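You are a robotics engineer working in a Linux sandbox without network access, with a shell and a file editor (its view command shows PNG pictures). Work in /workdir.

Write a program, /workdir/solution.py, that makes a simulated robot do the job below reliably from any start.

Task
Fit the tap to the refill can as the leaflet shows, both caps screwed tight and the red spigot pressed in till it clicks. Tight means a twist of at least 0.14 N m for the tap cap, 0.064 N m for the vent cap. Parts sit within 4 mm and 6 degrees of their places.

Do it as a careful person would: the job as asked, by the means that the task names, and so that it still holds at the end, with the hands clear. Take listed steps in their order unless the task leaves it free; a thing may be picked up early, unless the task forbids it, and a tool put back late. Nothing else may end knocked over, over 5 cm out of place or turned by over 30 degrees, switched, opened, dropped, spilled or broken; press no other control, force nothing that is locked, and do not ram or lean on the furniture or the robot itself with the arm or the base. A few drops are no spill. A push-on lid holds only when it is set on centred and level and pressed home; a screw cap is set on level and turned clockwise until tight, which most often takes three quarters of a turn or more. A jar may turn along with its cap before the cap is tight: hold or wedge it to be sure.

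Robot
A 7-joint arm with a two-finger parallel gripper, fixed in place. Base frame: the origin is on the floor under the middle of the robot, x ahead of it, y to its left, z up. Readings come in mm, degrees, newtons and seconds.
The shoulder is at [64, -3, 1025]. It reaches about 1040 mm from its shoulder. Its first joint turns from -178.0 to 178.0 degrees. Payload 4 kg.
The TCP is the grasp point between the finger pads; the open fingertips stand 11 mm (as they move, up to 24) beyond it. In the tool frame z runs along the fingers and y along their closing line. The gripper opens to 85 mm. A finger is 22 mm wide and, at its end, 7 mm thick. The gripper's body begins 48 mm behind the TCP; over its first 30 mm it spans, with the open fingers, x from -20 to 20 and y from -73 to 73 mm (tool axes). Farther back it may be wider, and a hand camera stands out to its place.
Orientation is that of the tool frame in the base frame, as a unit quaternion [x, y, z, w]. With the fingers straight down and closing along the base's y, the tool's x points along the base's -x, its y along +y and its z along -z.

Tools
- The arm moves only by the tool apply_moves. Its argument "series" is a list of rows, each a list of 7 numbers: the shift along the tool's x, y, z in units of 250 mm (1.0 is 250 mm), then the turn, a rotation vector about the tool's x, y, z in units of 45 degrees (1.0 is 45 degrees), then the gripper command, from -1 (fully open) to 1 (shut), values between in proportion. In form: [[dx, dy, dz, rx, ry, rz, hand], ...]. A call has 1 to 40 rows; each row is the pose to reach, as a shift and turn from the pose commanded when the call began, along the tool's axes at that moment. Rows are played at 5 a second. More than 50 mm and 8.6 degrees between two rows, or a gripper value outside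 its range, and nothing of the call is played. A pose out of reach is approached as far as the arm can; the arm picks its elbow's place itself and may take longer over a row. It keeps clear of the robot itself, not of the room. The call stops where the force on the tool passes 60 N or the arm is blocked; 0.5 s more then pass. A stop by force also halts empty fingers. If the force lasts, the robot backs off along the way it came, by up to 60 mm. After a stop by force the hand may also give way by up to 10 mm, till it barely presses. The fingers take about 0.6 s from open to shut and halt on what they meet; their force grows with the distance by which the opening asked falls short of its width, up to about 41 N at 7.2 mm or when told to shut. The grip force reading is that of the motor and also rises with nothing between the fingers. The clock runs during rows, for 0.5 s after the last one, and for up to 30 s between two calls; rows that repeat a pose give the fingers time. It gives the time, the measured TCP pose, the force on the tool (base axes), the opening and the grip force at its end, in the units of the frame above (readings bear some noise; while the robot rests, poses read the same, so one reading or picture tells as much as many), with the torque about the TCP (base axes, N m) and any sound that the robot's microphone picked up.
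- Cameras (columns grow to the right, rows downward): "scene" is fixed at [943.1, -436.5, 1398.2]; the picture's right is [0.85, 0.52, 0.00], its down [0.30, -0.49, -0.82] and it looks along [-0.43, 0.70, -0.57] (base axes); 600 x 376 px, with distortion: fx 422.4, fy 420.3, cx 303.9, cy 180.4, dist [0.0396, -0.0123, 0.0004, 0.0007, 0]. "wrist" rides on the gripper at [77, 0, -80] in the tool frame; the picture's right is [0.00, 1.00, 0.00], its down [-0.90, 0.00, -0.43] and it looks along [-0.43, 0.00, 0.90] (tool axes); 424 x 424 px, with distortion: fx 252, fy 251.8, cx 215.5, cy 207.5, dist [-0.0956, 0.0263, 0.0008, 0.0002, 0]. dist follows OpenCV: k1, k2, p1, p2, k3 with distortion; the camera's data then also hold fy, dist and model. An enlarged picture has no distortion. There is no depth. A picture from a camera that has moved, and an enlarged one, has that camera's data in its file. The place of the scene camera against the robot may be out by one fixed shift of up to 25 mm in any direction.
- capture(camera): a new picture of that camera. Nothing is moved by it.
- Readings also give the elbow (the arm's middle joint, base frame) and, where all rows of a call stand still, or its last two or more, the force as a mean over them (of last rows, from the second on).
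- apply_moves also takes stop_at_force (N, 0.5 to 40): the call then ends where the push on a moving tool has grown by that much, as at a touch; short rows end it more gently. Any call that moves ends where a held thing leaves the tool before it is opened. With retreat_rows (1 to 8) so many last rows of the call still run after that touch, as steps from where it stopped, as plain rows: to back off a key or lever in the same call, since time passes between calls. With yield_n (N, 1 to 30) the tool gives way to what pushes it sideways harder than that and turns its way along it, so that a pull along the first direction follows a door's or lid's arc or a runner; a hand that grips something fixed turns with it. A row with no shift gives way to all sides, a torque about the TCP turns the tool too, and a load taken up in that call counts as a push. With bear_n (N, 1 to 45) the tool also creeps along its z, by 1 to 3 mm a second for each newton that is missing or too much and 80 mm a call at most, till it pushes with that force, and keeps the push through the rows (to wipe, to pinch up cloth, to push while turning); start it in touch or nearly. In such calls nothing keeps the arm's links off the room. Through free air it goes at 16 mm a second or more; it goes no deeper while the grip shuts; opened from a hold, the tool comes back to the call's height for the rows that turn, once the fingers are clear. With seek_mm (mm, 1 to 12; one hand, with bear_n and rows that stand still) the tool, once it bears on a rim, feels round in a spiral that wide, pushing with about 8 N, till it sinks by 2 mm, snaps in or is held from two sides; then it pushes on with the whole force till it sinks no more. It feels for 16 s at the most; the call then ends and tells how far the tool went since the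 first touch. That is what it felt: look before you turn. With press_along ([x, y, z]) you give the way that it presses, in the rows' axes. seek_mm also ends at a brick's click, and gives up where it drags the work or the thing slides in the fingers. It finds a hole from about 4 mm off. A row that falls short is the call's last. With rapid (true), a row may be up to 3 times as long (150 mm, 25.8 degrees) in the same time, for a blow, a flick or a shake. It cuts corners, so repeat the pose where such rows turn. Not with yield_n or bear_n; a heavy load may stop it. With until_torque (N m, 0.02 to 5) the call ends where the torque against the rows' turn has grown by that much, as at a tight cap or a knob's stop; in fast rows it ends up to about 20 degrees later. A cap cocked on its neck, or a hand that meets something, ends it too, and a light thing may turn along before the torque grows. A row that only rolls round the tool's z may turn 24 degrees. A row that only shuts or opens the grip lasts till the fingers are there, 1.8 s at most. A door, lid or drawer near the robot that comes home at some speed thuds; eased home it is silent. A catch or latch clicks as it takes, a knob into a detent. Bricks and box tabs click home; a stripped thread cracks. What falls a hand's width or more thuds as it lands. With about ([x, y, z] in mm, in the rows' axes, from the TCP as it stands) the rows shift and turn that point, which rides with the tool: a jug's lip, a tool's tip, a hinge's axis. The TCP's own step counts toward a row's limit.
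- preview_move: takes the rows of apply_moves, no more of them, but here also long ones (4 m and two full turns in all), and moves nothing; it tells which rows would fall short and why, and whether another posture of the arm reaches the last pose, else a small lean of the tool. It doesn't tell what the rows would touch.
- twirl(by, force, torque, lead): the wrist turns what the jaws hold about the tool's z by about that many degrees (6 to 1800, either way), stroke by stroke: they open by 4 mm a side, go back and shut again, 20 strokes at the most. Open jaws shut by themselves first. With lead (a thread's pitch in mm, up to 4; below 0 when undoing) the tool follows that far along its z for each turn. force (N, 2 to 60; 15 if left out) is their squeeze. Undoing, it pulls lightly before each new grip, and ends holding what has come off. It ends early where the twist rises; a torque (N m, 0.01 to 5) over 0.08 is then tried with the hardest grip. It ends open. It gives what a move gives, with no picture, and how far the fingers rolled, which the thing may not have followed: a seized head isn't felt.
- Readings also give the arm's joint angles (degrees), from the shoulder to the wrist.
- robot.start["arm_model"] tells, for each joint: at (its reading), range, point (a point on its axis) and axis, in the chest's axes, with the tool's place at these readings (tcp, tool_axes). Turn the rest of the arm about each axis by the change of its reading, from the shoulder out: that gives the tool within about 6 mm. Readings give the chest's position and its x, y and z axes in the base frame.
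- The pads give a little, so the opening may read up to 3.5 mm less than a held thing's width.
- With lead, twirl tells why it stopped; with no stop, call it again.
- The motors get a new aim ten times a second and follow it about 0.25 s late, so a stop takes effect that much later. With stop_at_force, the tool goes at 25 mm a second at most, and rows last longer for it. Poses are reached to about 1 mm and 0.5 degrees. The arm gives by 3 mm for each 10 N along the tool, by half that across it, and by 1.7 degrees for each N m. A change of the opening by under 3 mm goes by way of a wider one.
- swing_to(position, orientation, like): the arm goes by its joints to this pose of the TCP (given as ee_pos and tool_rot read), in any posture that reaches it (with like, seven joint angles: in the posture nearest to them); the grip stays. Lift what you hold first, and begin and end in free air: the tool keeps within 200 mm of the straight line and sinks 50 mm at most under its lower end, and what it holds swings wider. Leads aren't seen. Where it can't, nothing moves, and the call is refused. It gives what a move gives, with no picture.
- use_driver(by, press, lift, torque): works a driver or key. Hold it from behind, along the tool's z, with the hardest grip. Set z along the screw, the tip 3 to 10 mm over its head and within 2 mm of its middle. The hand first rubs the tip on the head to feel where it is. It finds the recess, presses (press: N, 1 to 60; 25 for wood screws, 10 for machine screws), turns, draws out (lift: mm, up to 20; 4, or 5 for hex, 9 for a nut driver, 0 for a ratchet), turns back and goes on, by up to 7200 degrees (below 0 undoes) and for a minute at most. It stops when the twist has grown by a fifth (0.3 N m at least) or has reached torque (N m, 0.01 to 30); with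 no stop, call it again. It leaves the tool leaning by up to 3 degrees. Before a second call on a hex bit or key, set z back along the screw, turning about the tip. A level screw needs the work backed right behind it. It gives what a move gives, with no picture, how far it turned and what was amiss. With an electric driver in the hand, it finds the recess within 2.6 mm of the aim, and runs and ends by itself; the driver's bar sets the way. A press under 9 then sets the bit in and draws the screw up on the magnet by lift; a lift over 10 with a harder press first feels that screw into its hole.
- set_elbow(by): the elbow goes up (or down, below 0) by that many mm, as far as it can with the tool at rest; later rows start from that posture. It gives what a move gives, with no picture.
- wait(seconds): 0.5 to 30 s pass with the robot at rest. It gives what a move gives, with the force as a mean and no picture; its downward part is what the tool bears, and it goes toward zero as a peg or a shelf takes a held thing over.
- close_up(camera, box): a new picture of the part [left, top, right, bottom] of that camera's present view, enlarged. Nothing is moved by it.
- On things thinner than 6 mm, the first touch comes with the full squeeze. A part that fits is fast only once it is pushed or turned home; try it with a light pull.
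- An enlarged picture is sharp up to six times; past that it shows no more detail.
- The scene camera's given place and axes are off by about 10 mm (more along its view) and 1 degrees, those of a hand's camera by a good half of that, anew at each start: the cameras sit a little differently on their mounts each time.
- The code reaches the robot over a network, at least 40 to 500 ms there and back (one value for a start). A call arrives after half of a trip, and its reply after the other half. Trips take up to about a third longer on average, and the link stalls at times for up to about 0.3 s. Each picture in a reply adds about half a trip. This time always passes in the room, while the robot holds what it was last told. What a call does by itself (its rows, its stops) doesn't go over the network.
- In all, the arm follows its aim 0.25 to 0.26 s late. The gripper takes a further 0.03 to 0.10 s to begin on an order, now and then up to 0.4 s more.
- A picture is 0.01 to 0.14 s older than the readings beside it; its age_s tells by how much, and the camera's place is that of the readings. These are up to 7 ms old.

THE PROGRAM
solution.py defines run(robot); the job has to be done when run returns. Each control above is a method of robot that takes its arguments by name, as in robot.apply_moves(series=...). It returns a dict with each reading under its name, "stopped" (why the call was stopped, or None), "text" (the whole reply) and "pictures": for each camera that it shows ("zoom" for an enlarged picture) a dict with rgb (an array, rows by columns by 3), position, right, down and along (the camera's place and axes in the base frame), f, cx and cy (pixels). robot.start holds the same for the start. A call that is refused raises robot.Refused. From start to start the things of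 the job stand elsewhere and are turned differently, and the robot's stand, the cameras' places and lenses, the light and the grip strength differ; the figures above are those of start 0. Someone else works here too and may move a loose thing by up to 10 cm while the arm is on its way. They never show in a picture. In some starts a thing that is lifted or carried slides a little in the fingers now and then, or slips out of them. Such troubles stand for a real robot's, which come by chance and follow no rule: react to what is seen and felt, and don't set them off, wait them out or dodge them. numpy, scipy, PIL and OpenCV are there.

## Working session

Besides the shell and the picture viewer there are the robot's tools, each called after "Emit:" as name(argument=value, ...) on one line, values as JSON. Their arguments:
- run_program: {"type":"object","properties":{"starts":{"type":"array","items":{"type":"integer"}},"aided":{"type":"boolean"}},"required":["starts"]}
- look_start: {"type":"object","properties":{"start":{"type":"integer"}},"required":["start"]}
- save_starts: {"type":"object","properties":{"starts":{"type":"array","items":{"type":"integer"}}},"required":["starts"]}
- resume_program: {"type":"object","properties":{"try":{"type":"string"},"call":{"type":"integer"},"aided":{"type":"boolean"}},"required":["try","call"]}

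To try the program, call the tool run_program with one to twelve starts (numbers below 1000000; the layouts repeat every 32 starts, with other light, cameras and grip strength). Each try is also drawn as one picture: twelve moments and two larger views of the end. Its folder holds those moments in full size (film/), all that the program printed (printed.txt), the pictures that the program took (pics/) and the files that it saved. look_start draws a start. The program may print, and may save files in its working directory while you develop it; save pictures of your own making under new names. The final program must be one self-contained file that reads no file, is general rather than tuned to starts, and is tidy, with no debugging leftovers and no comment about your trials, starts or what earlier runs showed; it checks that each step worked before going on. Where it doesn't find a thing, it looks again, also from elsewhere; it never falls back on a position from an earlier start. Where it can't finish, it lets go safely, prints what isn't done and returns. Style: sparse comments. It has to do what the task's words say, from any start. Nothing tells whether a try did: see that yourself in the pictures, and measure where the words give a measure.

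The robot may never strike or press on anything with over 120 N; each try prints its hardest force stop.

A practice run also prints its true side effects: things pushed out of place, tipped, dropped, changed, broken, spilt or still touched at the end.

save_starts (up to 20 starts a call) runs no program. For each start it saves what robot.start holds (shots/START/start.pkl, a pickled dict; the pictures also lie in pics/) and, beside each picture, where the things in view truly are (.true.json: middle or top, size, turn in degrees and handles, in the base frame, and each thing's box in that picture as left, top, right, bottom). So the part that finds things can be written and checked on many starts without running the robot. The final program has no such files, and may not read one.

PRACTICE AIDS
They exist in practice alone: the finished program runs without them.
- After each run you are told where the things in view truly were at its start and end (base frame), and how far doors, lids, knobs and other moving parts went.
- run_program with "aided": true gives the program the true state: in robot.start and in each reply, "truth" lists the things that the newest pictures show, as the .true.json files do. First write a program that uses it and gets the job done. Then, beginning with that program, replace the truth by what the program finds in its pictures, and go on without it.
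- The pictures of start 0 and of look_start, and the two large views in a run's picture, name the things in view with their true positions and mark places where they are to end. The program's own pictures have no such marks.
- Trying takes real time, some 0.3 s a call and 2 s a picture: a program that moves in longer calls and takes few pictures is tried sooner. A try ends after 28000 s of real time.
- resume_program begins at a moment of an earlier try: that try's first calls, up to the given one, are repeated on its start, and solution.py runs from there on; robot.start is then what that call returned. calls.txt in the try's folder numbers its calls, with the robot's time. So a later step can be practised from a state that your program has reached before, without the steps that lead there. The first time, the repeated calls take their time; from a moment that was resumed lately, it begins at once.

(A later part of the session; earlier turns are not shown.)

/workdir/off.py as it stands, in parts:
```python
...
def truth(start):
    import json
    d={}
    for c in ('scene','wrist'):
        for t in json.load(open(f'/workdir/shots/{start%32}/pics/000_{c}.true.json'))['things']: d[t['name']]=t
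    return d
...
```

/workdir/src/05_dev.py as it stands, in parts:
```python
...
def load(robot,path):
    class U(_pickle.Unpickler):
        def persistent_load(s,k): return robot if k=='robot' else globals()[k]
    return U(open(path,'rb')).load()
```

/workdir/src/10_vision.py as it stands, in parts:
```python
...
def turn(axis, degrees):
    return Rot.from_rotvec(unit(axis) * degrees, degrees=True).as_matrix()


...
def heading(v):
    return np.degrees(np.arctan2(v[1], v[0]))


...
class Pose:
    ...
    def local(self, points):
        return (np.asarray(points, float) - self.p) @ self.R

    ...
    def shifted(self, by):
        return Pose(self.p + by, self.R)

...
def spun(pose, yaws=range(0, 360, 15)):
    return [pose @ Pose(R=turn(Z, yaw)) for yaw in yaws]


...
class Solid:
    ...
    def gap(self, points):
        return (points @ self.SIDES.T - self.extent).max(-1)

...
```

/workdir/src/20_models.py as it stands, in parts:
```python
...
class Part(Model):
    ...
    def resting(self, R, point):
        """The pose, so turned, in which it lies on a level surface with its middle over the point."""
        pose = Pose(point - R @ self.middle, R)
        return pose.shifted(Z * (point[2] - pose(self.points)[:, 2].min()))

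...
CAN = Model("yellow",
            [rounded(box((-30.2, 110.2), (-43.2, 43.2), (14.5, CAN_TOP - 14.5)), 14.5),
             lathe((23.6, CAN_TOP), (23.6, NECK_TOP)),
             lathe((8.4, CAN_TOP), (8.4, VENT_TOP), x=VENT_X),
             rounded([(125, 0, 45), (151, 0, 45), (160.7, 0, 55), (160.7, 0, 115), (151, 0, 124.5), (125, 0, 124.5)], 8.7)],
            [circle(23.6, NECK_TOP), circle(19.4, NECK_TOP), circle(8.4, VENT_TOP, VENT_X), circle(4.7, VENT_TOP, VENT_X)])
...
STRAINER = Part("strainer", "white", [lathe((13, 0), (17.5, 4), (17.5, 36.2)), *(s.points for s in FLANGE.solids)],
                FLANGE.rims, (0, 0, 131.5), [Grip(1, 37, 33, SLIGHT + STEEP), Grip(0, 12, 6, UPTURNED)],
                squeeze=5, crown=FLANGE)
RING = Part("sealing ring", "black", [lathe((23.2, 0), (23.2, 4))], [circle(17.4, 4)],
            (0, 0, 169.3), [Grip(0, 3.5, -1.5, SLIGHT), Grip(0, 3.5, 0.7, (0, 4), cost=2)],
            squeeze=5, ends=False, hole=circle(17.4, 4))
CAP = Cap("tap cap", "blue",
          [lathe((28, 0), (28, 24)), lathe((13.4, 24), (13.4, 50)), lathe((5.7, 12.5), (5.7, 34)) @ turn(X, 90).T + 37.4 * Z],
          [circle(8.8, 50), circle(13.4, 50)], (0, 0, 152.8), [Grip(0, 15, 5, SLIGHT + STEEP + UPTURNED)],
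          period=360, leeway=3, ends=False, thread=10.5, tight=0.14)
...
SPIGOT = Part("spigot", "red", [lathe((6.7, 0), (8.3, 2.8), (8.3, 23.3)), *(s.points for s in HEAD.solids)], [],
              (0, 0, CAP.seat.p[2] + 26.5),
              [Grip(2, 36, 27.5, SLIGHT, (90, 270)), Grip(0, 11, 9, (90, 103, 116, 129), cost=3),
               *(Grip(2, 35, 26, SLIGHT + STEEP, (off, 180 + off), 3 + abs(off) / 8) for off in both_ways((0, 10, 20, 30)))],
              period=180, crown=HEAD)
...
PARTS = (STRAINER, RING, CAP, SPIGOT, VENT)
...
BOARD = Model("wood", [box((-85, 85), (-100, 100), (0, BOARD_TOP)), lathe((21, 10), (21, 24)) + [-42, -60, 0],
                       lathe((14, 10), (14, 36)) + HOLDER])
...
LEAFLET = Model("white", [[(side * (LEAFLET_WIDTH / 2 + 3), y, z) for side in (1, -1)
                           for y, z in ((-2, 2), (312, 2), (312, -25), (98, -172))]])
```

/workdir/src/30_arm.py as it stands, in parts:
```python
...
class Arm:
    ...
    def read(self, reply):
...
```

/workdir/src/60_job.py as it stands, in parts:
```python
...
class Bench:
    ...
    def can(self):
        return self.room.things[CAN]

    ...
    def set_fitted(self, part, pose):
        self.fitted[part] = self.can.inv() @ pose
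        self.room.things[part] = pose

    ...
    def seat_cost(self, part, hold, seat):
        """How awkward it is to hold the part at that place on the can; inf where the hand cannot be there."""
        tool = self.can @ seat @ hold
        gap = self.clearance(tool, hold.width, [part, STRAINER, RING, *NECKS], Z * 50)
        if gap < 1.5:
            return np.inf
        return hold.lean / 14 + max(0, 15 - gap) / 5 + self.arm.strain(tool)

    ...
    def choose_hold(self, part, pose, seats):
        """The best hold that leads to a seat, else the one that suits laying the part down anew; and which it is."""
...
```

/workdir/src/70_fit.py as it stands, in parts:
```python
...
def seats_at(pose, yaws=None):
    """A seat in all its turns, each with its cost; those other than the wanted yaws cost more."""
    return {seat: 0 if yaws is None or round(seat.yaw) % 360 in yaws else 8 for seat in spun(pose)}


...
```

```bash
cd /workdir && cat src/70_fit.py src/90_run.py; cat off.py sm.py ed.py vm.py
```

```text
# ---------------------------------------------------------------- the job

def seats_at(pose, yaws=None):
    """A seat in all its turns, each with its cost; those other than the wanted yaws cost more."""
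    return {seat: 0 if yaws is None or round(seat.yaw) % 360 in yaws else 8 for seat in spun(pose)}


class Job(Bench):
    def over_neck(self, direction, height, width):
        """The tool's pose over the big neck with its fingertips at that height, closing along about that heading."""
        for lean, aside, half in itertools.product(both_ways(SLIGHT), (0, 20, -20, 45, -45, 90), (0, 180)):
            tool = Pose(self.can.p) @ grasp(height + 4, height, width, direction + aside + half, lean)
            if self.clearance(tool, 50, [*NECKS, *self.fitted], Z * 40) > 2:
                return tool
        raise Trouble("the neck is out of reach")

    def centre_on_neck(self, direction):
        """Closes the fingers lightly round the neck's rim, which lines up what lies on it."""
        arm, tool = self.arm, self.over_neck(direction, NECK_TOP - 3, 47)
        arm.preset(62)
        arm.travel(tool.shifted(Z * 25))
        arm.settle(tool.shifted(Z * 25))
        if arm.line(tool, step=5, stop_at_force=4):
            arm.grip(44)
            note("  centred", arm.width, arm.force)  # DEV
            arm.grip(62)
        arm.line(tool.shifted(Z * 25), step=15)

    def pat_ring(self, direction):
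        arm, tool = self.arm, self.over_neck(direction, RING.seat.p[2] + RING.height, 36)
        arm.preset(36)
        arm.travel(tool.shifted(Z * 12))
        arm.line(tool.shifted(-3 * Z), step=2, stop_at_force=5)
        note("  patted", arm.pose.p - tool.p, arm.force)  # DEV
        arm.line(tool.shifted(Z * 25), step=15)

    def fit_strainer(self):
        for _ in range(4):
            self.lower(self.can @ self.fetch(STRAINER, seats_at(STRAINER.seat), [46]))
            self.release()
            for tries in range(3):
                place = self.examine(STRAINER, self.can @ STRAINER.seat)
                if place is None or place.tilt > 3 or abs(place.p[2] - STRAINER.seat.p[2]) > 2.5:
                    break
                off = place(FLANGE.middle)[:2]
                if np.linalg.norm(off) < (1.0, 1.2, 2.5)[tries]:
                    return
                self.centre_on_neck(heading(off) + self.can.yaw)
        raise Trouble("the strainer does not sit in the neck")

    def fit_ring(self):
        for _ in range(4):
            collar = self.fitted[STRAINER](Z * STRAINER.height) * [1, 1, 0]
            seat = self.fetch(RING, seats_at(RING.seat.shifted(collar)), [12])
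            self.lower(self.can @ seat)
            self.release()
            for tries in range(4):
                place = self.examine(RING, self.can @ seat)
                off = np.linalg.norm(place.p[:2]) if place else np.inf
                flat = off < 6 and place.tilt < 2 and place.p[2] < RING.seat.p[2] + 0.9
                if flat and off < (1.6, 2, 3, 3)[tries]:
                    return
                if off > 6 or tries == 3:
                    break
                direction = self.can.yaw + heading(place.p if flat else place.axis)
                self.centre_on_neck(direction)
                if not flat:
                    self.pat_ring(direction)
        raise Trouble("the sealing ring does not sit on the strainer")

    def on_neck(self, cap):
        """The held cap's place on the can, as the hand tells it."""
        place = self.can.inv() @ self.arm.carried
        return Pose([*cap.seat.p[:2], place.p[2]], turn(Z, place.yaw))

    def free_turn(self, cap):
        """How far the hand can turn the held cap clockwise."""
        if not (self.arm.load and self.arm.holds()) or self.arm.hold.lean > 40:
            return 0
        place, hold = self.can.inv() @ self.arm.carried, self.arm.hold
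        return next((by - 5 for by in range(5, 330, 5)
                     if self.seat_cost(cap, hold, place.turned(turn(Z, -by))) == np.inf), 325)

    def twist(self):
        """The torque that the hand puts on the held cap, clockwise."""
        arm = self.arm
        return arm.torque[2] + np.cross(arm.pose.p - arm.carried.p, arm.force)[2] / 1000

    def roll_cap(self, by, step, press, **options):
        """Turns the held cap clockwise while bearing on it; gives how far it went."""
        arm, start = self.arm, self.arm.pose
        n = int(np.ceil(by / step))
        for first in range(0, n, 38):
            axis = (arm.aim @ arm.load[1]).p
            steps = np.arange(1, min(n - first, 38) + 1) * by / n
            poses = [arm.aim.turned(turn(Z, -a), axis) for a in steps]
            if press:
                poses.append(poses[-1])
                options.update(bear_n=press, press_along=(-Z @ arm.aim.R).tolist())
            if not arm.play(poses, **options):
                break
        went = (heading(start.R[:, 1]) - heading(arm.pose.R[:, 1]) + 15) % 360 - 15
        note("  rolled", round(went), "of", round(by), (self.can.inv() @ arm.carried).p, "yaw", round((self.can.inv() @ arm.carried).yaw), "T", round(self.twist(), 2), arm.force, arm.width, "J", arm.joints[[2, 6]], "STOP" if arm.stopped else "")  # DEV
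        return went

    def let_go(self, cap):
        if self.arm.load:
            place = self.on_neck(cap)
            self.release(cap.height + 8)
            self.set_fitted(cap, self.can @ place.shifted(Z * max(0, cap.seat.p[2] - place.p[2])))

    def turning_hold(self, cap, place):
        """The hold from which the hand can turn the cap farthest, or None."""
        best, grip = (0, None), cap.grips[0]
        for lean in both_ways(SLIGHT):
            holds = [grasp(grip.pinch, grip.lowest, cap.hold(grip, 0, 0).width, spin, lean) for spin in range(0, 360, 6)]
            fits = [self.seat_cost(cap, hold, place) < np.inf for hold in holds]
            for k, hold in enumerate(holds):
                run = 6 * next((n for n in range(50) if not fits[k - n]), 50) - 6
                merit = run * (1 - abs(lean) / 60)
                if merit > best[0] and fits[(k + 1) % 60] and cap.hold(grip, 6 * k, lean):
                    best = merit, hold
            if best[0] > 90:
                break
        return best[1]

    def regrip(self, cap):
        """Lets go of a cap on its neck and takes it anew; tells whether that worked."""
        arm = self.arm
        self.let_go(cap)
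        for attempt in range(2):
            if attempt:
                self.measure_can()
                if not self.examine(cap, self.room.things[cap]):
                    return False
            place = self.fitted[cap]
            if np.linalg.norm((place.p - cap.seat.p)[:2]) > 5 or place.tilt > 15:
                return False
            place = Pose([*cap.seat.p[:2], place.p[2]], turn(Z, place.yaw))
            hold = self.turning_hold(cap, place)
            if hold is None:
                raise Trouble(f"the hand cannot turn the {cap.name}")
            above = (self.can @ place @ hold).shifted(Z * (cap.height + 8))
            arm.preset(hold.width + SPARE)
            arm.travel(above)
            arm.settle(above)
            can = self.sight(CAN)
            if can and np.linalg.norm(can(place.p) - self.can(place.p)) < 4:
                self.set_can(can)
            elif attempt == 0:
                continue
            view = self.eyes.snap((self.can @ place)(cap.middle), cap.radius + 14)
            seen = refine(cap, self.can @ place, [view], UPRIGHT[[2, 3]])
            mark([view], cap, seen)  # DEV
            note("  regrip lean", round(hold.lean), self.can.local(seen.p) - place.p, round(wrap(seen.yaw - self.can.yaw - place.yaw), 1), round(support(cap, seen, [view]), 2), round(share(cap, seen, [view]), 2))  # DEV
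            if not shows(cap, seen, [view]):
                if attempt == 0:
                    continue
                seen = self.can @ place
            tool = Pose(seen.p, self.can.R @ place.R) @ hold
            arm.settle(Pose([*tool.p[:2], arm.aim.p[2] - 3], tool.R))
            if arm.line(tool, step=8, stop_at_force=6) or arm.pose.p[2] - tool.p[2] < 3:
                arm.grip(0)
                del self.fitted[cap], self.room.things[cap]
                arm.load = cap, arm.pose.inv() @ seen
                return arm.holds()
            arm.line(above, step=15)
        return False

    def can_turned(self):
        """How far the can has turned along since it was last sighted."""
        before = self.can.yaw
        self.set_can(self.sight(CAN) or self.can)
        return wrap(before - self.can.yaw)

    def tighten_cap(self):
        """Turns on in small steps, holding the can down through the cap, till the twist is well over tight."""
        press, twists = 18, []
        for step in range(1, 37):
            if self.free_turn(CAP) < 5 and not self.regrip(CAP):
                return False
            self.roll_cap(3, 1.5, press)
            twists.append(self.twist() / CAP.tight)
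            if twists[-1] > 4 or step > 1 and min(twists[-2:]) > 2.5:
                return True
            if step % 4 == 0:
                if self.can_turned() > 4:
                    if np.median(twists[-4:]) > 2:
                        return True
                    press = min(press + 8, 34)
                elif max(twists[-4:]) < 0.7:
                    return False
        return False

    def tighten_vent(self):
        """Turns on till the pads slip round the small cap, and ends while they push it clockwise."""
        twists = []
        for step in range(1, 41):
            if self.free_turn(VENT) < 10 and not self.regrip(VENT):
                return False
            self.roll_cap(6, 3, 0)
            twists.append(self.twist() / VENT.tight)
            firm = np.flatnonzero(np.array(twists) > 1.7)
            if twists[-1] > 1.7 and len(firm) >= 4 and (np.ptp(firm) >= 8 or self.can_turned() > 4):
                return True
            if step >= 6 and max(twists[-6:]) < 1:
                return False
        return False

    def drive(self, cap):
        """Screws on a cap that stands on its neck; tells whether it came tight."""
        arm, turned, stalls = self.arm, 0, 0
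        while turned < 360 * cap.thread / cap.PITCH + 540 and stalls < 5:
            if self.free_turn(cap) < 10 and not self.regrip(cap):
                return False
            left = 360 * (self.on_neck(cap).p[2] - cap.seat.p[2] - 1) / cap.PITCH
            went = self.roll_cap(max(min(self.free_turn(cap), max(left, 36)), 5), 4, 8 if left > 36 else 12,
                                 until_torque=cap.tight + 0.07)
            turned += went
            height = self.on_neck(cap).p[2] - cap.seat.p[2]
            if not arm.holds() or turned > 450 and height > cap.thread - 1.5:
                return False
            if arm.stopped or left <= 36 and self.can_turned() > 4:
                stalls += 1
                if height < 3 and (self.tighten_cap() if cap is CAP else self.tighten_vent()):
                    note("TURNED", turned)  # DEV
                    return True
                self.let_go(cap)
            elif went < 3:
                stalls += 1
                self.let_go(cap)
        return False

    def screw(self, cap, yaws, heights):
        place = None
        for _ in range(4):
            if place is None or place.tilt > 4 or place.p[2] > cap.seat.p[2] + cap.thread - 1.5:
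                seat = self.fetch(cap, seats_at(cap.seat.shifted(Z * cap.thread), yaws), heights)
                self.lower(self.can @ seat, beyond=5)
                self.arm.grip(0)
            tight = self.drive(cap)
            self.let_go(cap)
            self.measure_can()
            place = self.examine(cap, self.room.things[cap])
            if tight and place and place.tilt < 4 and np.linalg.norm(place.p - cap.seat.p) < 2:
                return
        raise Trouble(f"the {cap.name} does not come tight")

    def fit_cap(self):
        # The thread takes two turns and a twelfth, which leaves the spout on the label's side.
        self.screw(CAP, [30], [20])

    def fit_vent(self):
        self.measure_can()
        self.screw(VENT, None, [16])

    def clicked(self):
        return "click" in self.arm.heard or "snap" in self.arm.heard

    def fit_spigot(self):
        arm = self.arm
        for tries in range(5):
            home = Pose(self.fitted[CAP](SPIGOT.seat.p - CAP.seat.p))
            seats = seats_at(home, (0, 180))
            seat = self.fetch(SPIGOT, seats, [32])
            arm.heard, fast = "", False
            if seats[seat] and tries == 0:
                # Its wing points the wrong way: it is stood loosely in the bore and taken again.
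                self.lower((self.can @ seat).shifted(Z * 9), beyond=0)
            else:
                self.lower(self.can @ seat)
                for force in (15, 25, 35):
                    if arm.holds() and not fast:
                        arm.play([arm.aim] * 6, bear_n=force, press_along=(-Z @ arm.aim.R).tolist())
                        note("  press", force, self.can.local(arm.carried.p) - seat.p, arm.force, arm.heard)  # DEV
                        fast = self.clicked()
                if arm.holds() and not fast:
                    light_pull = float(np.clip(arm.force[2] + 4, 4, 40))
                    fast = not arm.line(arm.aim.shifted(Z * 14), step=1, stop_at_force=light_pull)
            self.release()
            place = self.examine(SPIGOT, self.can @ seat)
            if fast and place and place.tilt < 4 and np.linalg.norm(place.p - home.p) < 2:
                return
        raise Trouble("the spigot does not click in")

    def withdraw(self):
        """Lets go of what is held and takes the hand clear."""
        arm = self.arm
        if arm.load and arm.holds():
            part = arm.load[0]
            off = self.can.local(arm.carried.p) - part.seat.p
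            self.release(60) if np.linalg.norm(off[:2]) < 4 and off[2] < 12 else self.put_down()
        arm.load = None
        arm.preset(85)
        arm.travel(self.home)


def run(robot):
    robot = Counted(robot)  # DEV
    job = Job(robot)
    steps = [("finding the can and the parts", job.survey), ("the strainer in the neck", job.fit_strainer),
             ("the sealing ring on the strainer", job.fit_ring), ("the tap cap screwed tight", job.fit_cap),
             ("the spigot pressed in", job.fit_spigot), ("the vent cap screwed tight", job.fit_vent)]
    try:
        while steps:
            steps[0][1]()
            steps.pop(0)
        print("The tap is fitted.")
    except Exception as trouble:
        import traceback; traceback.print_exc(file=_OUT)  # DEV
        print(f"Stopped: {trouble}. Not done: {'; '.join(name for name, _ in steps)}.")
    finally:  # DEV
        dump()  # DEV
    try:
        job.withdraw()
    except (Trouble, robot.Refused) as trouble:
        print(f"The hand could not be taken clear: {trouble}")
# offline helper: exec this, then views(run)
import os,glob,pickle
os.chdir('/tmp')
for f in sorted(glob.glob('/workdir/src/[0-8]*.py')): exec(open(f).read())
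os.chdir('/workdir')
note=print
def views(run,pat=''):
    import re
    out=[]
    for i,l in enumerate(pickle.load(open(glob.glob('/workdir/runs/%03d_start%s/views.pkl'%(int(str(run).split(':')[0]),(str(run)+':*').split(':')[1]))[0],'rb'))):
        if not re.search(pat,l['name']): continue
        p,R=l['given'];v=View(dict(rgb=l['rgb'],f=l['f'],cx=l['centre'][0]+.5,cy=l['centre'][1]+.5,position=p,right=R[:,0],down=R[:,1],along=R[:,2]))
        v.pose=Pose(*l['pose']);H,W=l['rgb'].shape[:2];v.blind=np.unpackbits(l['blind'])[:H*W].reshape(H,W)>0;v.name=l['name'];v.marks=l['marks'];v.i=i;v.t=l['t']
        out.append(v)
    return out
def truth(start):
    import json
    d={}
    for c in ('scene','wrist'):
        for t in json.load(open(f'/workdir/shots/{start%32}/pics/000_{c}.true.json'))['things']: d[t['name']]=t
    return d
def montage(ims,nc,name='/workdir/v/m.png'):
    from PIL import Image
    H=max(i.shape[0] for i in ims);W=max(i.shape[1] for i in ims);M=Image.new('RGB',(W*nc,H*((len(ims)+nc-1)//nc)))
    for j,i in enumerate(ims): M.paste(Image.fromarray(i if i.dtype==np.uint8 else (np.clip(i,0,1)*255).astype(np.uint8)),((j%nc)*W,(j//nc)*H))
    M.save(name)
# sm.py RUN[:START].. : compact anomaly summary
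import sys,glob,re
for a in sys.argv[1:]:
  for d in sorted(glob.glob('runs/%03d_start%s'%(int(a.split(':')[0]),(a+':*').split(':')[1]))):
    out=[];T=[];ncan=0;nre=0
    for l in open(d+'/notes.txt'):
        l=re.sub(r' +',' ',l.strip());t,_,b=l.partition(' ');w=b.split();f=lambda s:[float(x) for x in re.findall(r'-?\d+\.?\d*(?:e-?\d+)?',s)];n=f(b)
        if not w or not t.startswith('['): continue
        if w[0]=='!!':
            if "'row 1'" in b and 'travel' in b and 'look' in b or "'row 1'" in b and w[1]=="['pick'," or 'torque grew' in b and 'heard' not in b: continue
            if "'row 1'" in b and 'stopped' not in b: continue
            out.append(t+re.sub(r"stopped in |; the comm[^{]*|the force on the tool changed by as much as was asked|['\"]",'',b)[2:110])
        elif w[0]=='recognise' and (n[-3]<0.7 or n[-5]>8): out.append(f'{t}rec {w[1]} tilt {n[-5]} sup {n[-3]} ov {n[-2]}')
        elif w[0]=='pick' and (n[0]>0 or n[2]>3): out.append(f'{t}pick {w[1]} {n[0]:.0f}/{n[2]:.0f}')
        elif w[0]=='hover' and (n[3]<0.6 or n[4]<0.45 or max(map(abs,n[:2]))>1.5): out.append(t+b)
        elif w[0]=='in' and (n[7]<0.6 or max(map(abs,n[:3]))>2.5 or max(map(abs,n[3:6]))>5): out.append(t+b)
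        elif w[0]=='target' and (n[4]<0.55 or max(map(abs,n[:3]))>1.6 or abs(n[3])>1.5): out.append(t+b)
        elif w[0]=='lowered' and (abs(n[2])>4 or 'True' in b): out.append(t+b)
        elif w[0]=='regrip':
            nre+=1
            if n[5]<0.6 or abs(n[3])>1.5: out.append(t+b)
        elif w[0]=='travel' and n[1]<-3: out.append(t+b)
        elif w[0]=='examine': out.append(t+'ex '+w[1][:4]+' %.1f,%.1f,%.1f t%.0f'%tuple(n[:4])+(' y%.0f'%n[4] if w[1] in('tap','spigot') else '')+(' s%.2f'%n[5] if n[5]<0.7 else ''))
        elif w[0]=='rolled':
            if n[1]<6.5: T.append(n[6])
            elif n[0]<n[1]-6 and 'STOP' not in b: out.append(t+b[:20])
        elif w[0]=='TURNED': out.append(f'TURNED {n[0]:.0f} T{T} regrips {nre}');T=[];nre=0
        elif w[0]=='can' and 'sup' in b and min(n[4:])<0.65: out.append(t+b)
        elif w[0]=='carry' and b.endswith('[]'): out.append(t+'NOWAY')
        elif w[0] in('put','centred'): out.append(t+b[:12])
    print(d[5:],t,open(d+'/printed.txt').read().strip()[-200:],'\n  ',' | '.join(out),T or '')
def edit(p,*pairs):
    p='/workdir/src/'+p;s=open(p).read()
    for a,b in pairs:
        if isinstance(a,tuple):
            i=s.index(a[0]);j=s.index(a[1],i) if a[1] else len(s);s=s[:i]+b+s[j:]
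        else:
            assert s.count(a)==1,(p,a,s.count(a));s=s.replace(a,b)
    open(p,'w').write(s)
# vm.py RUN regex [cols] [size] [t0 t1]: montage of kept views with fitted outlines -> v/m.png
import pickle,sys,re,glob,numpy as np
from PIL import Image,ImageDraw
nc=int(sys.argv[3]) if len(sys.argv)>3 else 5; S=int(sys.argv[4]) if len(sys.argv)>4 else 300
t0,t1=(float(sys.argv[5]),float(sys.argv[6])) if len(sys.argv)>5 else (0,1e9)
sel=[]
for r in sys.argv[1].split(','):
    log=pickle.load(open(glob.glob('/workdir/runs/%03d_start%s/views.pkl'%(int(r.split(':')[0]),(r+':*').split(':')[1]))[0],'rb'))
    sel+=[(r,i,l) for i,l in enumerate(log) if re.search(sys.argv[2],l['name']) and t0<=l['t']<=t1]
M=Image.new('RGB',(S*nc,S*((len(sel)+nc-1)//nc)))
for j,(r,i,l) in enumerate(sel):
    rgb=l['rgb'].copy();H,W=rgb.shape[:2];b=np.unpackbits(l['blind'])[:H*W].reshape(H,W)>0
    rgb[b]=rgb[b]*0.8+[0,25,40]
    k=S/W;im=Image.fromarray(rgb).resize((S,int(H*k)),Image.LANCZOS);d=ImageDraw.Draw(im)
    for dots in l['dots'][-2:]:
        for x,y in dots: d.point(((x+.5)*k,(y+.5)*k),fill=(0,255,0))
    d.text((3,3),f"{r}:{i} {l['name']} t{l['t']:.0f}",fill=(255,0,255));M.paste(im,((j%nc)*S,(j//nc)*S))
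M.save('/workdir/v/m.png')
```

```bash
cd /workdir && grep -n -i "cap" runs/025_start4/notes.txt | cut -c1-200 | head -30; tail -20 runs/025_start4/notes.txt | cut -c1-200; python3 vm.py 25:4 'look<locate' 6 250 200 2000; ls runs/025_start4
```

```text
20:[35]   candidate tap cap 0.99 [505.97 438.18 765.05]
21:[35]   candidate tap cap 0.6 [935.97 -34.32 765.05]
24:[35]   candidate vent cap 0.98 [645.97 283.18 753.05]
25:[35]   candidate vent cap 0.59 [275.97 723.18 763.05]
26:[35]   candidate vent cap 0.54 [725.97 640.68 763.05]
76:[244]   recognise tap cap [509.58 442.3  764.44] tilt 0.4 yaw -24 sup 0.8 ov 0.94 sh 0.95
78:[244] pick tap cap lean 7 w 56 tool lean 7 roll 25
84:[276]   recognise tap cap [436.68 451.3  739.3 ] tilt 172.9 yaw -176 sup 0.75 ov 0.85 sh 0.87
90:  File "solution.py", line 1838, in fit_cap
91:    self.screw(CAP, [30], [20])
94:    seat = self.fetch(cap, seats_at(cap.seat.shifted(Z * cap.thread), yaws), heights)
97:<run_path>.Trouble: the tap cap lies where the hand cannot take it
[244] travel 16 2.0 [505.71 434.35 824.08] 25
[261]   hover [0.71 0.12 0.  ] 0.05 0.0
[261] travel 5 2.0 [509.8  420.19 926.48] 35
[265] travel 11 49.5 [525.65 350.01 898.5 ] 19
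[269] travel 23 49.9 [481.25 400.58 920.01] 109
[276]   recognise tap cap [436.68 451.3  739.3 ] tilt 172.9 yaw -176 sup 0.75 ov 0.85 sh 0.87
[276]   holds 0 inf
Traceback (most recent call last):
  File "solution.py", line 1893, in run
    steps[0][1]()
    ~~~~~~~~~~~^^
  File "solution.py", line 1838, in fit_cap
    self.screw(CAP, [30], [20])
    ~~~~~~~~~~^^^^^^^^^^^^^^^^^
  File "solution.py", line 1825, in screw
    seat = self.fetch(cap, seats_at(cap.seat.shifted(Z * cap.thread), yaws), heights)
  File "solution.py", line 1579, in fetch
    raise Trouble(f"the {part.name} lies where the hand cannot take it")
<run_path>.Trouble: the tap cap lies where the hand cannot take it
[276] travel 12 50.6 [ 225.2  301.4 1149.9] 119
calls.txt
film
film.png
notes.txt
pics
printed.txt
solution.py
trace.txt
views.pkl
```

View /workdir/v/m.png

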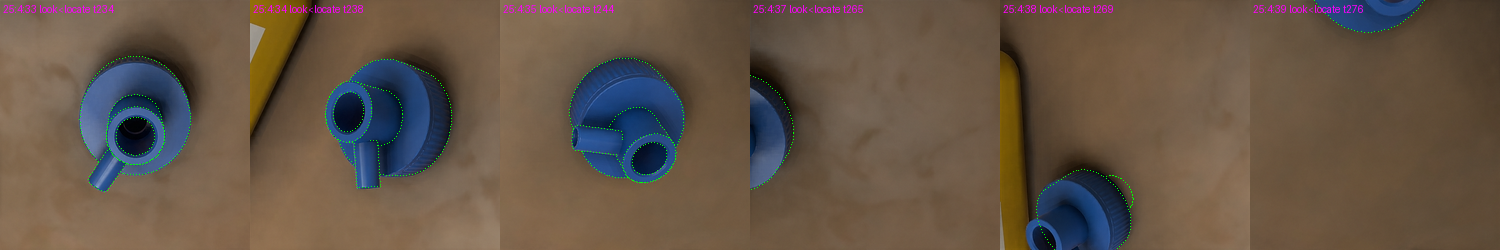

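```bash
cd /workdir && python3 - <<'E'
import glob,re
for d in sorted(glob.glob('runs/0*_start*')):
    try: L=open(d+'/notes.txt').read().splitlines()
    except: continue
    last={}
    for l in L:
        m=re.search(r'recognise (\w+(?: \w+)?) \[(.*?)\] tilt ([\d.]+).*sup ([\d.]+) ov ([\d.]+)',l)
        if m and float(m[4])>0.55:
            p=[float(x) for x in m[2].split()]
            if m[1] in last:
                q=last[m[1]];dd=((p[0]-q[0])**2+(p[1]-q[1])**2)**.5
                if dd>5: print(d[5:],m[1],[round(x) for x in q],'->',[round(x) for x in p],round(dd),'tilt',m[3],'drop' if any('left the tool' in x for x in L[:L.index(l)][-25:]) else '')
            last[m[1]]=p
E
cat t11.py | head -50; cat t4.py
```

```text
017_start13 spigot [633, 22, 761] -> [711, 73, 752] 94 tilt 80.5 drop
018_start11 strainer [559, 405, 760] -> [564, 472, 760] 67 tilt 0.5 
018_start11 sealing ring [603, 239, 763] -> [508, 471, 742] 251 tilt 0.5 drop
018_start11 vent cap [779, 317, 752] -> [536, 319, 753] 243 tilt 89.8 
018_start6 tap cap [684, 407, 770] -> [599, 396, 764] 85 tilt 0.2 
018_start6 vent cap [734, 165, 752] -> [549, 292, 752] 224 tilt 88.9 
018_start7 tap cap [660, 371, 765] -> [369, 478, 765] 310 tilt 0.4 
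018_start7 tap cap [369, 478, 765] -> [310, 482, 765] 59 tilt 0.6 
020_start9 strainer [712, 146, 760] -> [671, 80, 760] 78 tilt 0.5 
024_start4 strainer [548, 264, 760] -> [585, 201, 760] 74 tilt 0.2 
024_start4 strainer [585, 201, 760] -> [715, 656, 759] 473 tilt 83.0 drop
024_start4 strainer [715, 656, 759] -> [483, 320, 759] 407 tilt 81.0 
024_start4 vent cap [650, 284, 749] -> [575, 302, 749] 77 tilt 0.2 drop
024_start5 tap cap [836, 52, 770] -> [784, -26, 765] 94 tilt 0.4 
025_start10 spigot [481, 171, 761] -> [551, 197, 760] 75 tilt 0.7 
025_start14 spigot [605, 383, 760] -> [545, 408, 760] 65 tilt 0.6 
025_start4 tap cap [510, 442, 764] -> [437, 451, 739] 73 tilt 172.9 
exec(open('/workdir/off.py').read())
import time,sys
trace=lambda a:None;note=lambda *a:None
N=dict(zip(PARTS,('strainer cup','sealing ring','tap cap','tap spigot','vent cap')))
H=dict(zip(PARTS,(46,12,20,32,16)))
def seats(part): return seats_at(part.seat.shifted(Z*getattr(part,'thread',0)),{CAP:[30],SPIGOT:(0,180)}.get(part))
for st in map(int,sys.argv[1:]):
    job=load(None,f'/tmp/job{st}.pkl');T=truth(st);arm=job.arm;out=f'{st}:'
    for part in PARTS:
        t=T[N[part]];pose=Pose(np.array(t['centre'])-part.middle,turn(Z,t['yaw'] if part.period else 0))
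        if t['tilt']>5: pose.p[2]=750
        hold,direct=job.choose_hold(part,pose,seats(part));del job.room.things[part]
        if direct:
            arm.pose=arm.aim=(pose@hold).shifted(45*Z);arm.joints[6]=arm.roll(arm.pose);arm.load=part,hold.inv();arm.width=hold.width;arm.preset(hold.width)
            goal=(job.can@job.best_seat(part,hold,seats(part))[1]@hold).shifted(Z*H[part]);got=[]
            arm.follow=got.append;arm.travel=lambda g:got.append(None);t0=time.time();job.carry(goal)
            if got[0]:
                P=np.array([q(arm.load[1].p) for q in got[0]]);L=np.linalg.norm(np.diff(P,axis=0),axis=1);hi=P[1:,2]>840
                out+=f' | n{len(P)} low {L[~hi].sum():.0f} hi {L[hi].sum():.0f} top {P[:,2].max()-740:.0f} e{(P[1:][hi,:2]@job.edge[:2]+job.edge[2]).max():.0f} {time.time()-t0:.0f}s'
            else: out+=' | FALLBACK'
            arm.load=None
        else: out+=' | indirect' if hold else ' | NONE'
        job.set_fitted(part,job.can@part.seat)
    print(out,flush=True)
# builds /tmp/job<layout>.pkl from recorded sweeps
exec(open('/workdir/off.py').read())
class Fake:
    def __init__(s,st): s.start=pickle.load(open(f'/workdir/shots/{st}/start.pkl','rb'))
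trace=lambda a:None;note=lambda *a:None
N=dict(zip(PARTS,('strainer cup','sealing ring','tap cap','tap spigot','vent cap')))
for run in '23:32 23:33 23:34 23:35 22:4 23:37 18:6 23:39 23:40 22:9 23:42 18:11 23:44 23:45 23:46 23:47'.split():
    st=int(run.split(':')[1])%32;T=truth(st)
    vs=views(run,'overview')[:7];job=Job(Fake(st));job.sweep=lambda b:vs;job.measure_can=lambda:None
    job.survey();del job.sweep,job.measure_can
    print(st,'edge',job.edge,'can beyond',round(job.edge@[*job.can.p[:2],1]),[(len(job.guesses[p]),round(np.linalg.norm((job.guesses[p][0]-T[N[p]]['centre'])[:2]))) for p in PARTS],flush=True)
    job.robot.n=0;save(job,f'/tmp/job{st}')
```

```bash
cd /workdir && ls /tmp/job*.pkl | wc -l; grep -E "rolled|regrip|pick" runs/025_start8/notes.txt | cut -c1-120 | sed -n 1,30p; cat > t12.py <<'E'
exec(open('/workdir/off.py').read())
import time,sys
trace=lambda a:None;note=lambda *a:None
N=dict(zip(PARTS,('strainer cup','sealing ring','tap cap','tap spigot','vent cap')))
for st in range(16):
    job=load(None,f'/tmp/job{st}.pkl');T=truth(st);arm=job.arm
    for p in (STRAINER,RING): job.room.things.pop(p,None);job.set_fitted(p,job.can@p.seat)
    part=CAP;t=T[N[part]];pose=Pose(np.array(t['centre'])-part.middle,turn(Z,t['yaw']))
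    if t['tilt']>5: pose.p[2]=750
    out=[]
    for yaw in (0,15,30,45,60):
        seat=spun(CAP.seat.shifted(Z*CAP.thread),[yaw])[0]
        hold,direct=job.choose_hold(part,pose,{seat:0})
        n=sum(job.seat_cost(CAP,h,seat)<np.inf for h in CAP.holds if h.lean<40)
        out.append((yaw,round(hold.lean) if direct else None,n))
    print(st,out,flush=True)
E
python3 t12.py
```

```text
16
[84] pick strainer lean 14 w 47 tool lean 14 roll 25
[176] pick sealing ring lean 14 w 46 tool lean 13 roll 139
[276] pick tap cap lean 14 w 56 tool lean 14 roll 56
[349]   rolled 85 of 85 [ -0.39   0.68 162.43] yaw 155 T 0.04 [-2.1 -1.5  7.9] 56.7 J [ 35.  -44.6] 
[363]   regrip lean 36 [0.   0.   0.42] -1.5 0.63 0.87
[378]   rolled 135 of 135 [  1.02   0.26 160.79] yaw 18 T -0.01 [-2.9 -3.2  8.1] 56.5 J [ 70.8 -65.9] 
[389] !! ['travel', 'regrip']  {'out of reach, approached as far as the arm can': 'row 1'}
[390]   regrip lean 14 [0.   0.   1.64] 1.8 0.94 0.76
[404]   rolled 55 of 55 [ -0.3    0.53 161.34] yaw -35 T 0.02 [ 2.7 -2.4  8.5] 56.7 J [ 42.8 -41.1] 
[418]   regrip lean 21 [0.   0.   1.58] 0.4 0.98 0.85
[435]   rolled 115 of 115 [  0.69   1.58 161.22] yaw -149 T 0.02 [2.3 0.1 6.5] 56.7 J [ 54.  -53.1] 
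[449]   regrip lean 21 [ 0.    0.   -0.69] 0.3 0.94 0.85
[462]   rolled 100 of 100 [  0.06   0.97 159.01] yaw 111 T 0.01 [3.7 0.  7.1] 55.3 J [ 57.5 -56.3] 
[477]   regrip lean 21 [ 0.    0.   -0.22] 1.9 0.97 0.85
[492]   rolled 120 of 120 [  1.15   1.25 157.19] yaw -8 T -0.04 [ 1.5 -2.2  7.7] 56.7 J [ 62.6 -55.3] 
[506]   regrip lean 28 [0.   0.   0.13] -0.7 0.96 0.87
[521]   rolled 130 of 130 [  1.23  -0.2  155.06] yaw -138 T 0.03 [-0.6 -0.7  7.1] 55.1 J [ 73.7 -63.6] 
[534] !! ['travel', 'regrip']  {'out of reach, approached as far as the arm can': 'row 1'}
[538]   regrip lean 21 [ 0.    0.   -0.23] -0.6 0.95 0.85
[546]   rolled 11 of 74 [ -0.27  -0.12 154.48] yaw -150 T -0.14 [-0.6 -0.4  0.2] 55.6 J [23.7 61. ] STOP
[548]   rolled 2 of 3 [ -0.68  -0.01 154.12] yaw -152 T 0.03 [-2.  -3.8 12.9] 55.3 J [23.9 59.5] 
[549]   rolled 3 of 3 [ -1.28   0.46 152.92] yaw -155 T 0.03 [-4.  -4.6 15.3] 54.2 J [24.8 56.7] 
[551]   rolled 2 of 3 [ -1.56   0.44 152.24] yaw -158 T 0.2 [-3.9 -4.7 16.6] 54.2 J [25.3 54.8] 
[552]   rolled 3 of 3 [ -1.94   0.52 151.86] yaw -160 T 0.55 [-3.2 -4.6 17.2] 54.2 J [26.1 52.3] 
[554]   rolled 3 of 3 [ -3.23   0.64 151.05] yaw -164 T 0.62 [-1.2 -2.1 15.5] 54.5 J [27.3 49.2] 
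[599] pick spigot lean 21 w 7 tool lean 22 roll -83
[610] !! ['travel', 'pick']  {'out of reach, approached as far as the arm can': 'row 1'}
[694] pick vent cap lean 7 w 25 tool lean 7 roll 67
[738]   rolled 115 of 115 [ 94.9    0.77 152.29] yaw -41 T 0.02 [-0.7 -0.9  7.9] 25.1 J [ 13.9 -60.3] 
[751]   regrip lean 0 [-0.   0.  -0.1] -21.2 0.93 0.78
0 [(0, 0, np.int64(95)), (15, 0, np.int64(104)), (30, 0, np.int64(108)), (45, 0, np.int64(108)), (60, 0, np.int64(106))]
1 [(0, 0, np.int64(140)), (15, 0, np.int64(132)), (30, 0, np.int64(120)), (45, 0, np.int64(109)), (60, 0, np.int64(102))]
2 [(0, 0, np.int64(84)), (15, 0, np.int64(84)), (30, 0, np.int64(86)), (45, 0, np.int64(83)), (60, 0, np.int64(88))]
3 [(0, 0, np.int64(114)), (15, 0, np.int64(114)), (30, 0, np.int64(114)), (45, 0, np.int64(119)), (60, 0, np.int64(132))]
4 [(0, 0, np.int64(107)), (15, 0, np.int64(118)), (30, 0, np.int64(122)), (45, 0, np.int64(124)), (60, 0, np.int64(118))]
5 [(0, 21, np.int64(123)), (15, 21, np.int64(134)), (30, 21, np.int64(142)), (45, 21, np.int64(146)), (60, 21, np.int64(150))]
6 [(0, 7, np.int64(82)), (15, 7, np.int64(98)), (30, 14, np.int64(111)), (45, 14, np.int64(122)), (60, 14, np.int64(126))]
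7 [(0, 21, np.int64(20)), (15, 21, np.int64(20)), (30, 14, np.int64(22)), (45, 14, np.int64(24)), (60, 21, np.int64(28))]
8 [(0, 28, np.int64(30)), (15, None, np.int64(30)), (30, None, np.int64(30)), (45, None, np.int64(32)), (60, None, np.int64(32))]
9 [(0, 0, np.int64(80)), (15, 0, np.int64(82)), (30, 0, np.int64(88)), (45, 0, np.int64(102)), (60, 0, np.int64(117))]
10 [(0, 0, np.int64(113)), (15, 0, np.int64(119)), (30, 0, np.int64(129)), (45, 0, np.int64(141)), (60, 0, np.int64(148))]
11 [(0, 21, np.int64(120)), (15, 21, np.int64(130)), (30, 21, np.int64(132)), (45, 21, np.int64(132)), (60, 21, np.int64(124))]
12 [(0, 0, np.int64(109)), (15, 0, np.int64(115)), (30, 0, np.int64(125)), (45, 0, np.int64(137)), (60, 0, np.int64(142))]
13 [(0, 0, np.int64(129)), (15, 0, np.int64(140)), (30, 0, np.int64(145)), (45, 0, np.int64(144)), (60, 0, np.int64(138))]
14 [(0, 7, np.int64(108)), (15, 7, np.int64(121)), (30, 7, np.int64(130)), (45, 7, np.int64(139)), (60, 7, np.int64(144))]
15 [(0, 36, np.int64(66)), (15, 36, np.int64(65)), (30, 36, np.int64(54)), (45, 36, np.int64(46)), (60, 36, np.int64(46))]
```

```bash
cd /workdir && cat > t13.py <<'E'
exec(open('/workdir/off.py').read())
import time,sys
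trace=lambda a:None;note=lambda *a:None
N=dict(zip(PARTS,('strainer cup','sealing ring','tap cap','tap spigot','vent cap')))
def seats(part): return seats_at(part.seat.shifted(Z*getattr(part,'thread',0)),{CAP:[30],SPIGOT:(0,180)}.get(part))
rng=np.random.default_rng(int(sys.argv[2]));mode=sys.argv[1];cnt=collections.Counter()
for st in range(16):
    job=load(None,f'/tmp/job{st}.pkl');T=truth(st);arm=job.arm;room=job.room
    for part in PARTS:
        t=T[N[part]];room.things.pop(part,None)
        for k in range(3):
            for _ in range(200):
                if mode=='moved':
                    c=np.array(t['centre'])+turn(Z,rng.uniform(0,360))@[rng.uniform(55,100),0,0];R=turn(Z,rng.uniform(0,360))
                else:
                    c=job.can((40,0,0))+turn(Z,rng.uniform(0,360))@[rng.uniform(60,220),0,0]
                    R=turn(Z,rng.uniform(0,360))@turn(Y,0 if part is RING else rng.choice([0,part.lying_tilt,part.lying_tilt,180]))@turn(Z,rng.uniform(0,360))
                c[2]=room.table
                if BOARD in room.things and BOARD.solids[0].gap(room.things[BOARD].local(c+5*Z))<0: c[2]+=10
                pose=part.resting(R,c);pts=pose(part.points)
                g=room.gap(pts+[0,0,.1],table=False)
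                if g>0 and job.edge@[*c[:2],1]<45: break
            else: continue
            if not part.period: pose=Pose(pose.p,turn(Z,heading(pose.axis))@turn(Y,pose.tilt))
            hold,direct=job.choose_hold(part,pose,seats(part))
            r='direct' if direct else 'indirect' if hold else 'none';cnt[part.name,r]+=1
            if r=='none':
                near=min(room.things,key=lambda m:min(s.gap(room.things[m].local(pts)).min() for s in m.solids[(m is BOARD):]))
                print(st,part.name,c.round(),'tilt',round(pose.tilt),'reach',round(np.linalg.norm((c-arm.shoulder)[:2])),'near',getattr(near,'name',{CAN:'can',BOARD:'board',LEAFLET:'leaflet'}.get(near)),round(min(s.gap(room.things[near].local(pts)).min() for s in near.solids[(near is BOARD):])),'gap',round(g),flush=True)
        job.set_fitted(part,job.can@part.seat)
print(sorted(cnt.items()))
E
(time python3 t13.py moved 1 > /tmp/mc1.txt 2>&1 &  python3 t13.py drop 2 > /tmp/mc2.txt 2>&1; wait); cat /tmp/mc1.txt /tmp/mc2.txt
```

```text
1 vent cap [436. 359. 741.] tilt 0 reach 519 near can 2 gap 2
10 tap cap [526. 405. 740.] tilt 0 reach 617 near leaflet 7 gap 7
[(('sealing ring', 'direct'), 42), (('sealing ring', 'indirect'), 6), (('spigot', 'direct'), 48), (('strainer', 'direct'), 48), (('tap cap', 'direct'), 47), (('tap cap', 'none'), 1), (('vent cap', 'direct'), 47), (('vent cap', 'none'), 1)]
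0 sealing ring [584. 592. 739.] tilt 0 reach 791 near can 109 gap 100
0 tap cap [448. 301. 739.] tilt 90 reach 491 near can 8 gap 8
0 spigot [541. 474. 739.] tilt 76 reach 675 near can 4 gap 4
1 sealing ring [521. 594. 741.] tilt 0 reach 752 near can 35 gap 35
1 sealing ring [462. 590. 741.] tilt 0 reach 714 near can 14 gap 14
1 tap cap [550. 573. 741.] tilt 0 reach 754 near can 1 gap 1
1 tap cap [645. 533. 741.] tilt 180 reach 791 near leaflet 41 gap 41
2 strainer [584. 520. 739.] tilt 80 reach 739 near can 3 gap 3
2 strainer [658. 530. 739.] tilt 0 reach 799 near leaflet 52 gap 52
2 sealing ring [446. 410. 739.] tilt 0 reach 564 near can 12 gap 12
2 sealing ring [560. 571. 739.] tilt 0 reach 758 near can 16 gap 16
2 sealing ring [438. 665. 739.] tilt 0 reach 765 near can 71 gap 71
2 spigot [439. 649. 739.] tilt 76 reach 751 near can 55 gap 55
2 vent cap [456. 609. 739.] tilt 90 reach 726 near can 27 gap 27
3 sealing ring [271. 314. 740.] tilt 0 reach 378 near can 2 gap 2
3 vent cap [227. 340. 740.] tilt 180 reach 379 near can 14 gap 14
4 strainer [252. 613. 739.] tilt 80 reach 643 near can 42 gap 8
4 strainer [426. 683. 739.] tilt 80 reach 775 near can 29 gap 29
4 sealing ring [330. 626. 739.] tilt 0 reach 682 near can 14 gap 14
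4 sealing ring [557. 601. 739.] tilt 0 reach 780 near can 41 gap 41
4 tap cap [444. 689. 739.] tilt 180 reach 789 near can 27 gap 27
4 tap cap [559. 599. 739.] tilt 90 reach 780 near can 15 gap 15
4 spigot [602. 573. 739.] tilt 76 reach 789 near can 68 gap 68
4 vent cap [410. 471. 739.] tilt 90 reach 587 near can 6 gap 6
5 spigot [379. 258. 740.] tilt 76 reach 410 near can 8 gap 8
6 strainer [520. 607. 739.] tilt 80 reach 762 near can 42 gap 42
6 strainer [423. 617. 739.] tilt 80 reach 716 near can 39 gap 39
6 sealing ring [631. 465. 739.] tilt 0 reach 737 near tap cap 30 gap 30
6 tap cap [425. 598. 739.] tilt 180 reach 700 near can 18 gap 18
6 spigot [570. 562. 739.] tilt 180 reach 759 near leaflet 21 gap 21
6 spigot [444. 574. 739.] tilt 76 reach 691 near can 0 gap 0
6 vent cap [493. 581. 739.] tilt 90 reach 724 near can 30 gap 30
7 strainer [566. 428. 740.] tilt 80 reach 662 near can 7 gap 7
7 sealing ring [444. 429. 740.] tilt 0 reach 576 near can 18 gap 18
7 sealing ring [600. 628. 740.] tilt 0 reach 828 near can 19 gap 19
7 sealing ring [623. 616. 740.] tilt 0 reach 835 near can 22 gap 22
7 vent cap [615. 525. 740.] tilt 180 reach 764 near can 1 gap 1
7 vent cap [668. 678. 740.] tilt 180 reach 911 near leaflet 92 gap 92
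8 strainer [647. 535. 740.] tilt 0 reach 794 near leaflet 5 gap 5
8 strainer [553. 669. 740.] tilt 180 reach 831 near can 20 gap 20
8 sealing ring [392. 611. 740.] tilt 0 reach 696 near can 1 gap 1
8 sealing ring [408. 448. 740.] tilt 0 reach 567 near can 7 gap 7
8 tap cap [425. 443. 740.] tilt 90 reach 574 near can 3 gap 3
8 tap cap [552. 670. 740.] tilt 90 reach 831 near can 19 gap 19
8 tap cap [588. 652. 740.] tilt 180 reach 839 near can 36 gap 36
8 spigot [451. 690. 740.] tilt 76 reach 793 near can 27 gap 27
8 spigot [553. 506. 740.] tilt 76 reach 706 near can 1 gap 1
8 vent cap [388. 553. 740.] tilt 90 reach 643 near can 12 gap 12
9 strainer [368. 633. 739.] tilt 180 reach 704 near can 21 gap 21
9 sealing ring [386. 596. 739.] tilt 0 reach 679 near can 3 gap 2
9 sealing ring [302. 614. 739.] tilt 0 reach 660 near can 7 gap 6
9 sealing ring [227. 528. 739.] tilt 0 reach 554 near can 25 gap 25
9 tap cap [408. 601. 739.] tilt 180 reach 694 near can 10 gap 10
9 tap cap [466. 626. 739.] tilt 180 reach 746 near leaflet 61 gap 61
9 spigot [389. 591. 739.] tilt 180 reach 676 near can 7 gap 7
10 strainer [329. 268. 740.] tilt 80 reach 380 near can 28 gap 28
10 sealing ring [402. 225. 740.] tilt 0 reach 410 near can 21 gap 21
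10 sealing ring [510. 233. 740.] tilt 0 reach 507 near can 30 gap 30
10 tap cap [481. 419. 740.] tilt 90 reach 594 near can 16 gap 16
11 strainer [333. 594. 740.] tilt 180 reach 654 near can 1 gap 1
11 sealing ring [465. 461. 740.] tilt 0 reach 614 near can 23 gap 23
11 sealing ring [320. 735. 740.] tilt 0 reach 780 near can 124 gap 100
11 sealing ring [515. 642. 740.] tilt 0 reach 787 near can 44 gap 44
11 spigot [527. 594. 740.] tilt 76 reach 756 near can 17 gap 17
11 vent cap [359. 692. 740.] tilt 90 reach 754 near can 76 gap 76
11 vent cap [479. 494. 740.] tilt 90 reach 648 near can 10 gap 10
11 vent cap [477. 634. 740.] tilt 180 reach 759 near can 30 gap 30
12 sealing ring [508. 343. 740.] tilt 0 reach 564 near tap cap 1 gap 1
12 spigot [514. 387. 740.] tilt 76 reach 596 near leaflet 43 gap 43
12 vent cap [367. 509. 740.] tilt 180 reach 595 near can 7 gap 7
13 sealing ring [444. 277. 740.] tilt 0 reach 474 near can 8 gap 8
13 tap cap [432. 424. 740.] tilt 180 reach 564 near can 7 gap 7
14 sealing ring [498. 605. 739.] tilt 0 reach 747 near can 80 gap 80
14 sealing ring [380. 572. 739.] tilt 0 reach 655 near can 30 gap 30
14 tap cap [516. 500. 739.] tilt 90 reach 676 near can 16 gap 16
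14 vent cap [442. 560. 739.] tilt 90 reach 678 near can 25 gap 25
14 vent cap [522. 525. 739.] tilt 0 reach 700 near leaflet 49 gap 49
15 sealing ring [545. 181. 739.] tilt 0 reach 517 near can 18 gap 18
[(('sealing ring', 'direct'), 19), (('sealing ring', 'indirect'), 1), (('sealing ring', 'none'), 28), (('spigot', 'direct'), 19), (('spigot', 'indirect'), 18), (('spigot', 'none'), 11), (('strainer', 'direct'), 21), (('strainer', 'indirect'), 15), (('strainer', 'none'), 12), (('tap cap', 'direct'), 26), (('tap cap', 'indirect'), 8), (('tap cap', 'none'), 14), (('vent cap', 'direct'), 14), (('vent cap', 'indirect'), 21), (('vent cap', 'none'), 13)]
real	5m20.463s
user	5m15.748s
sys	0m0.323s
```

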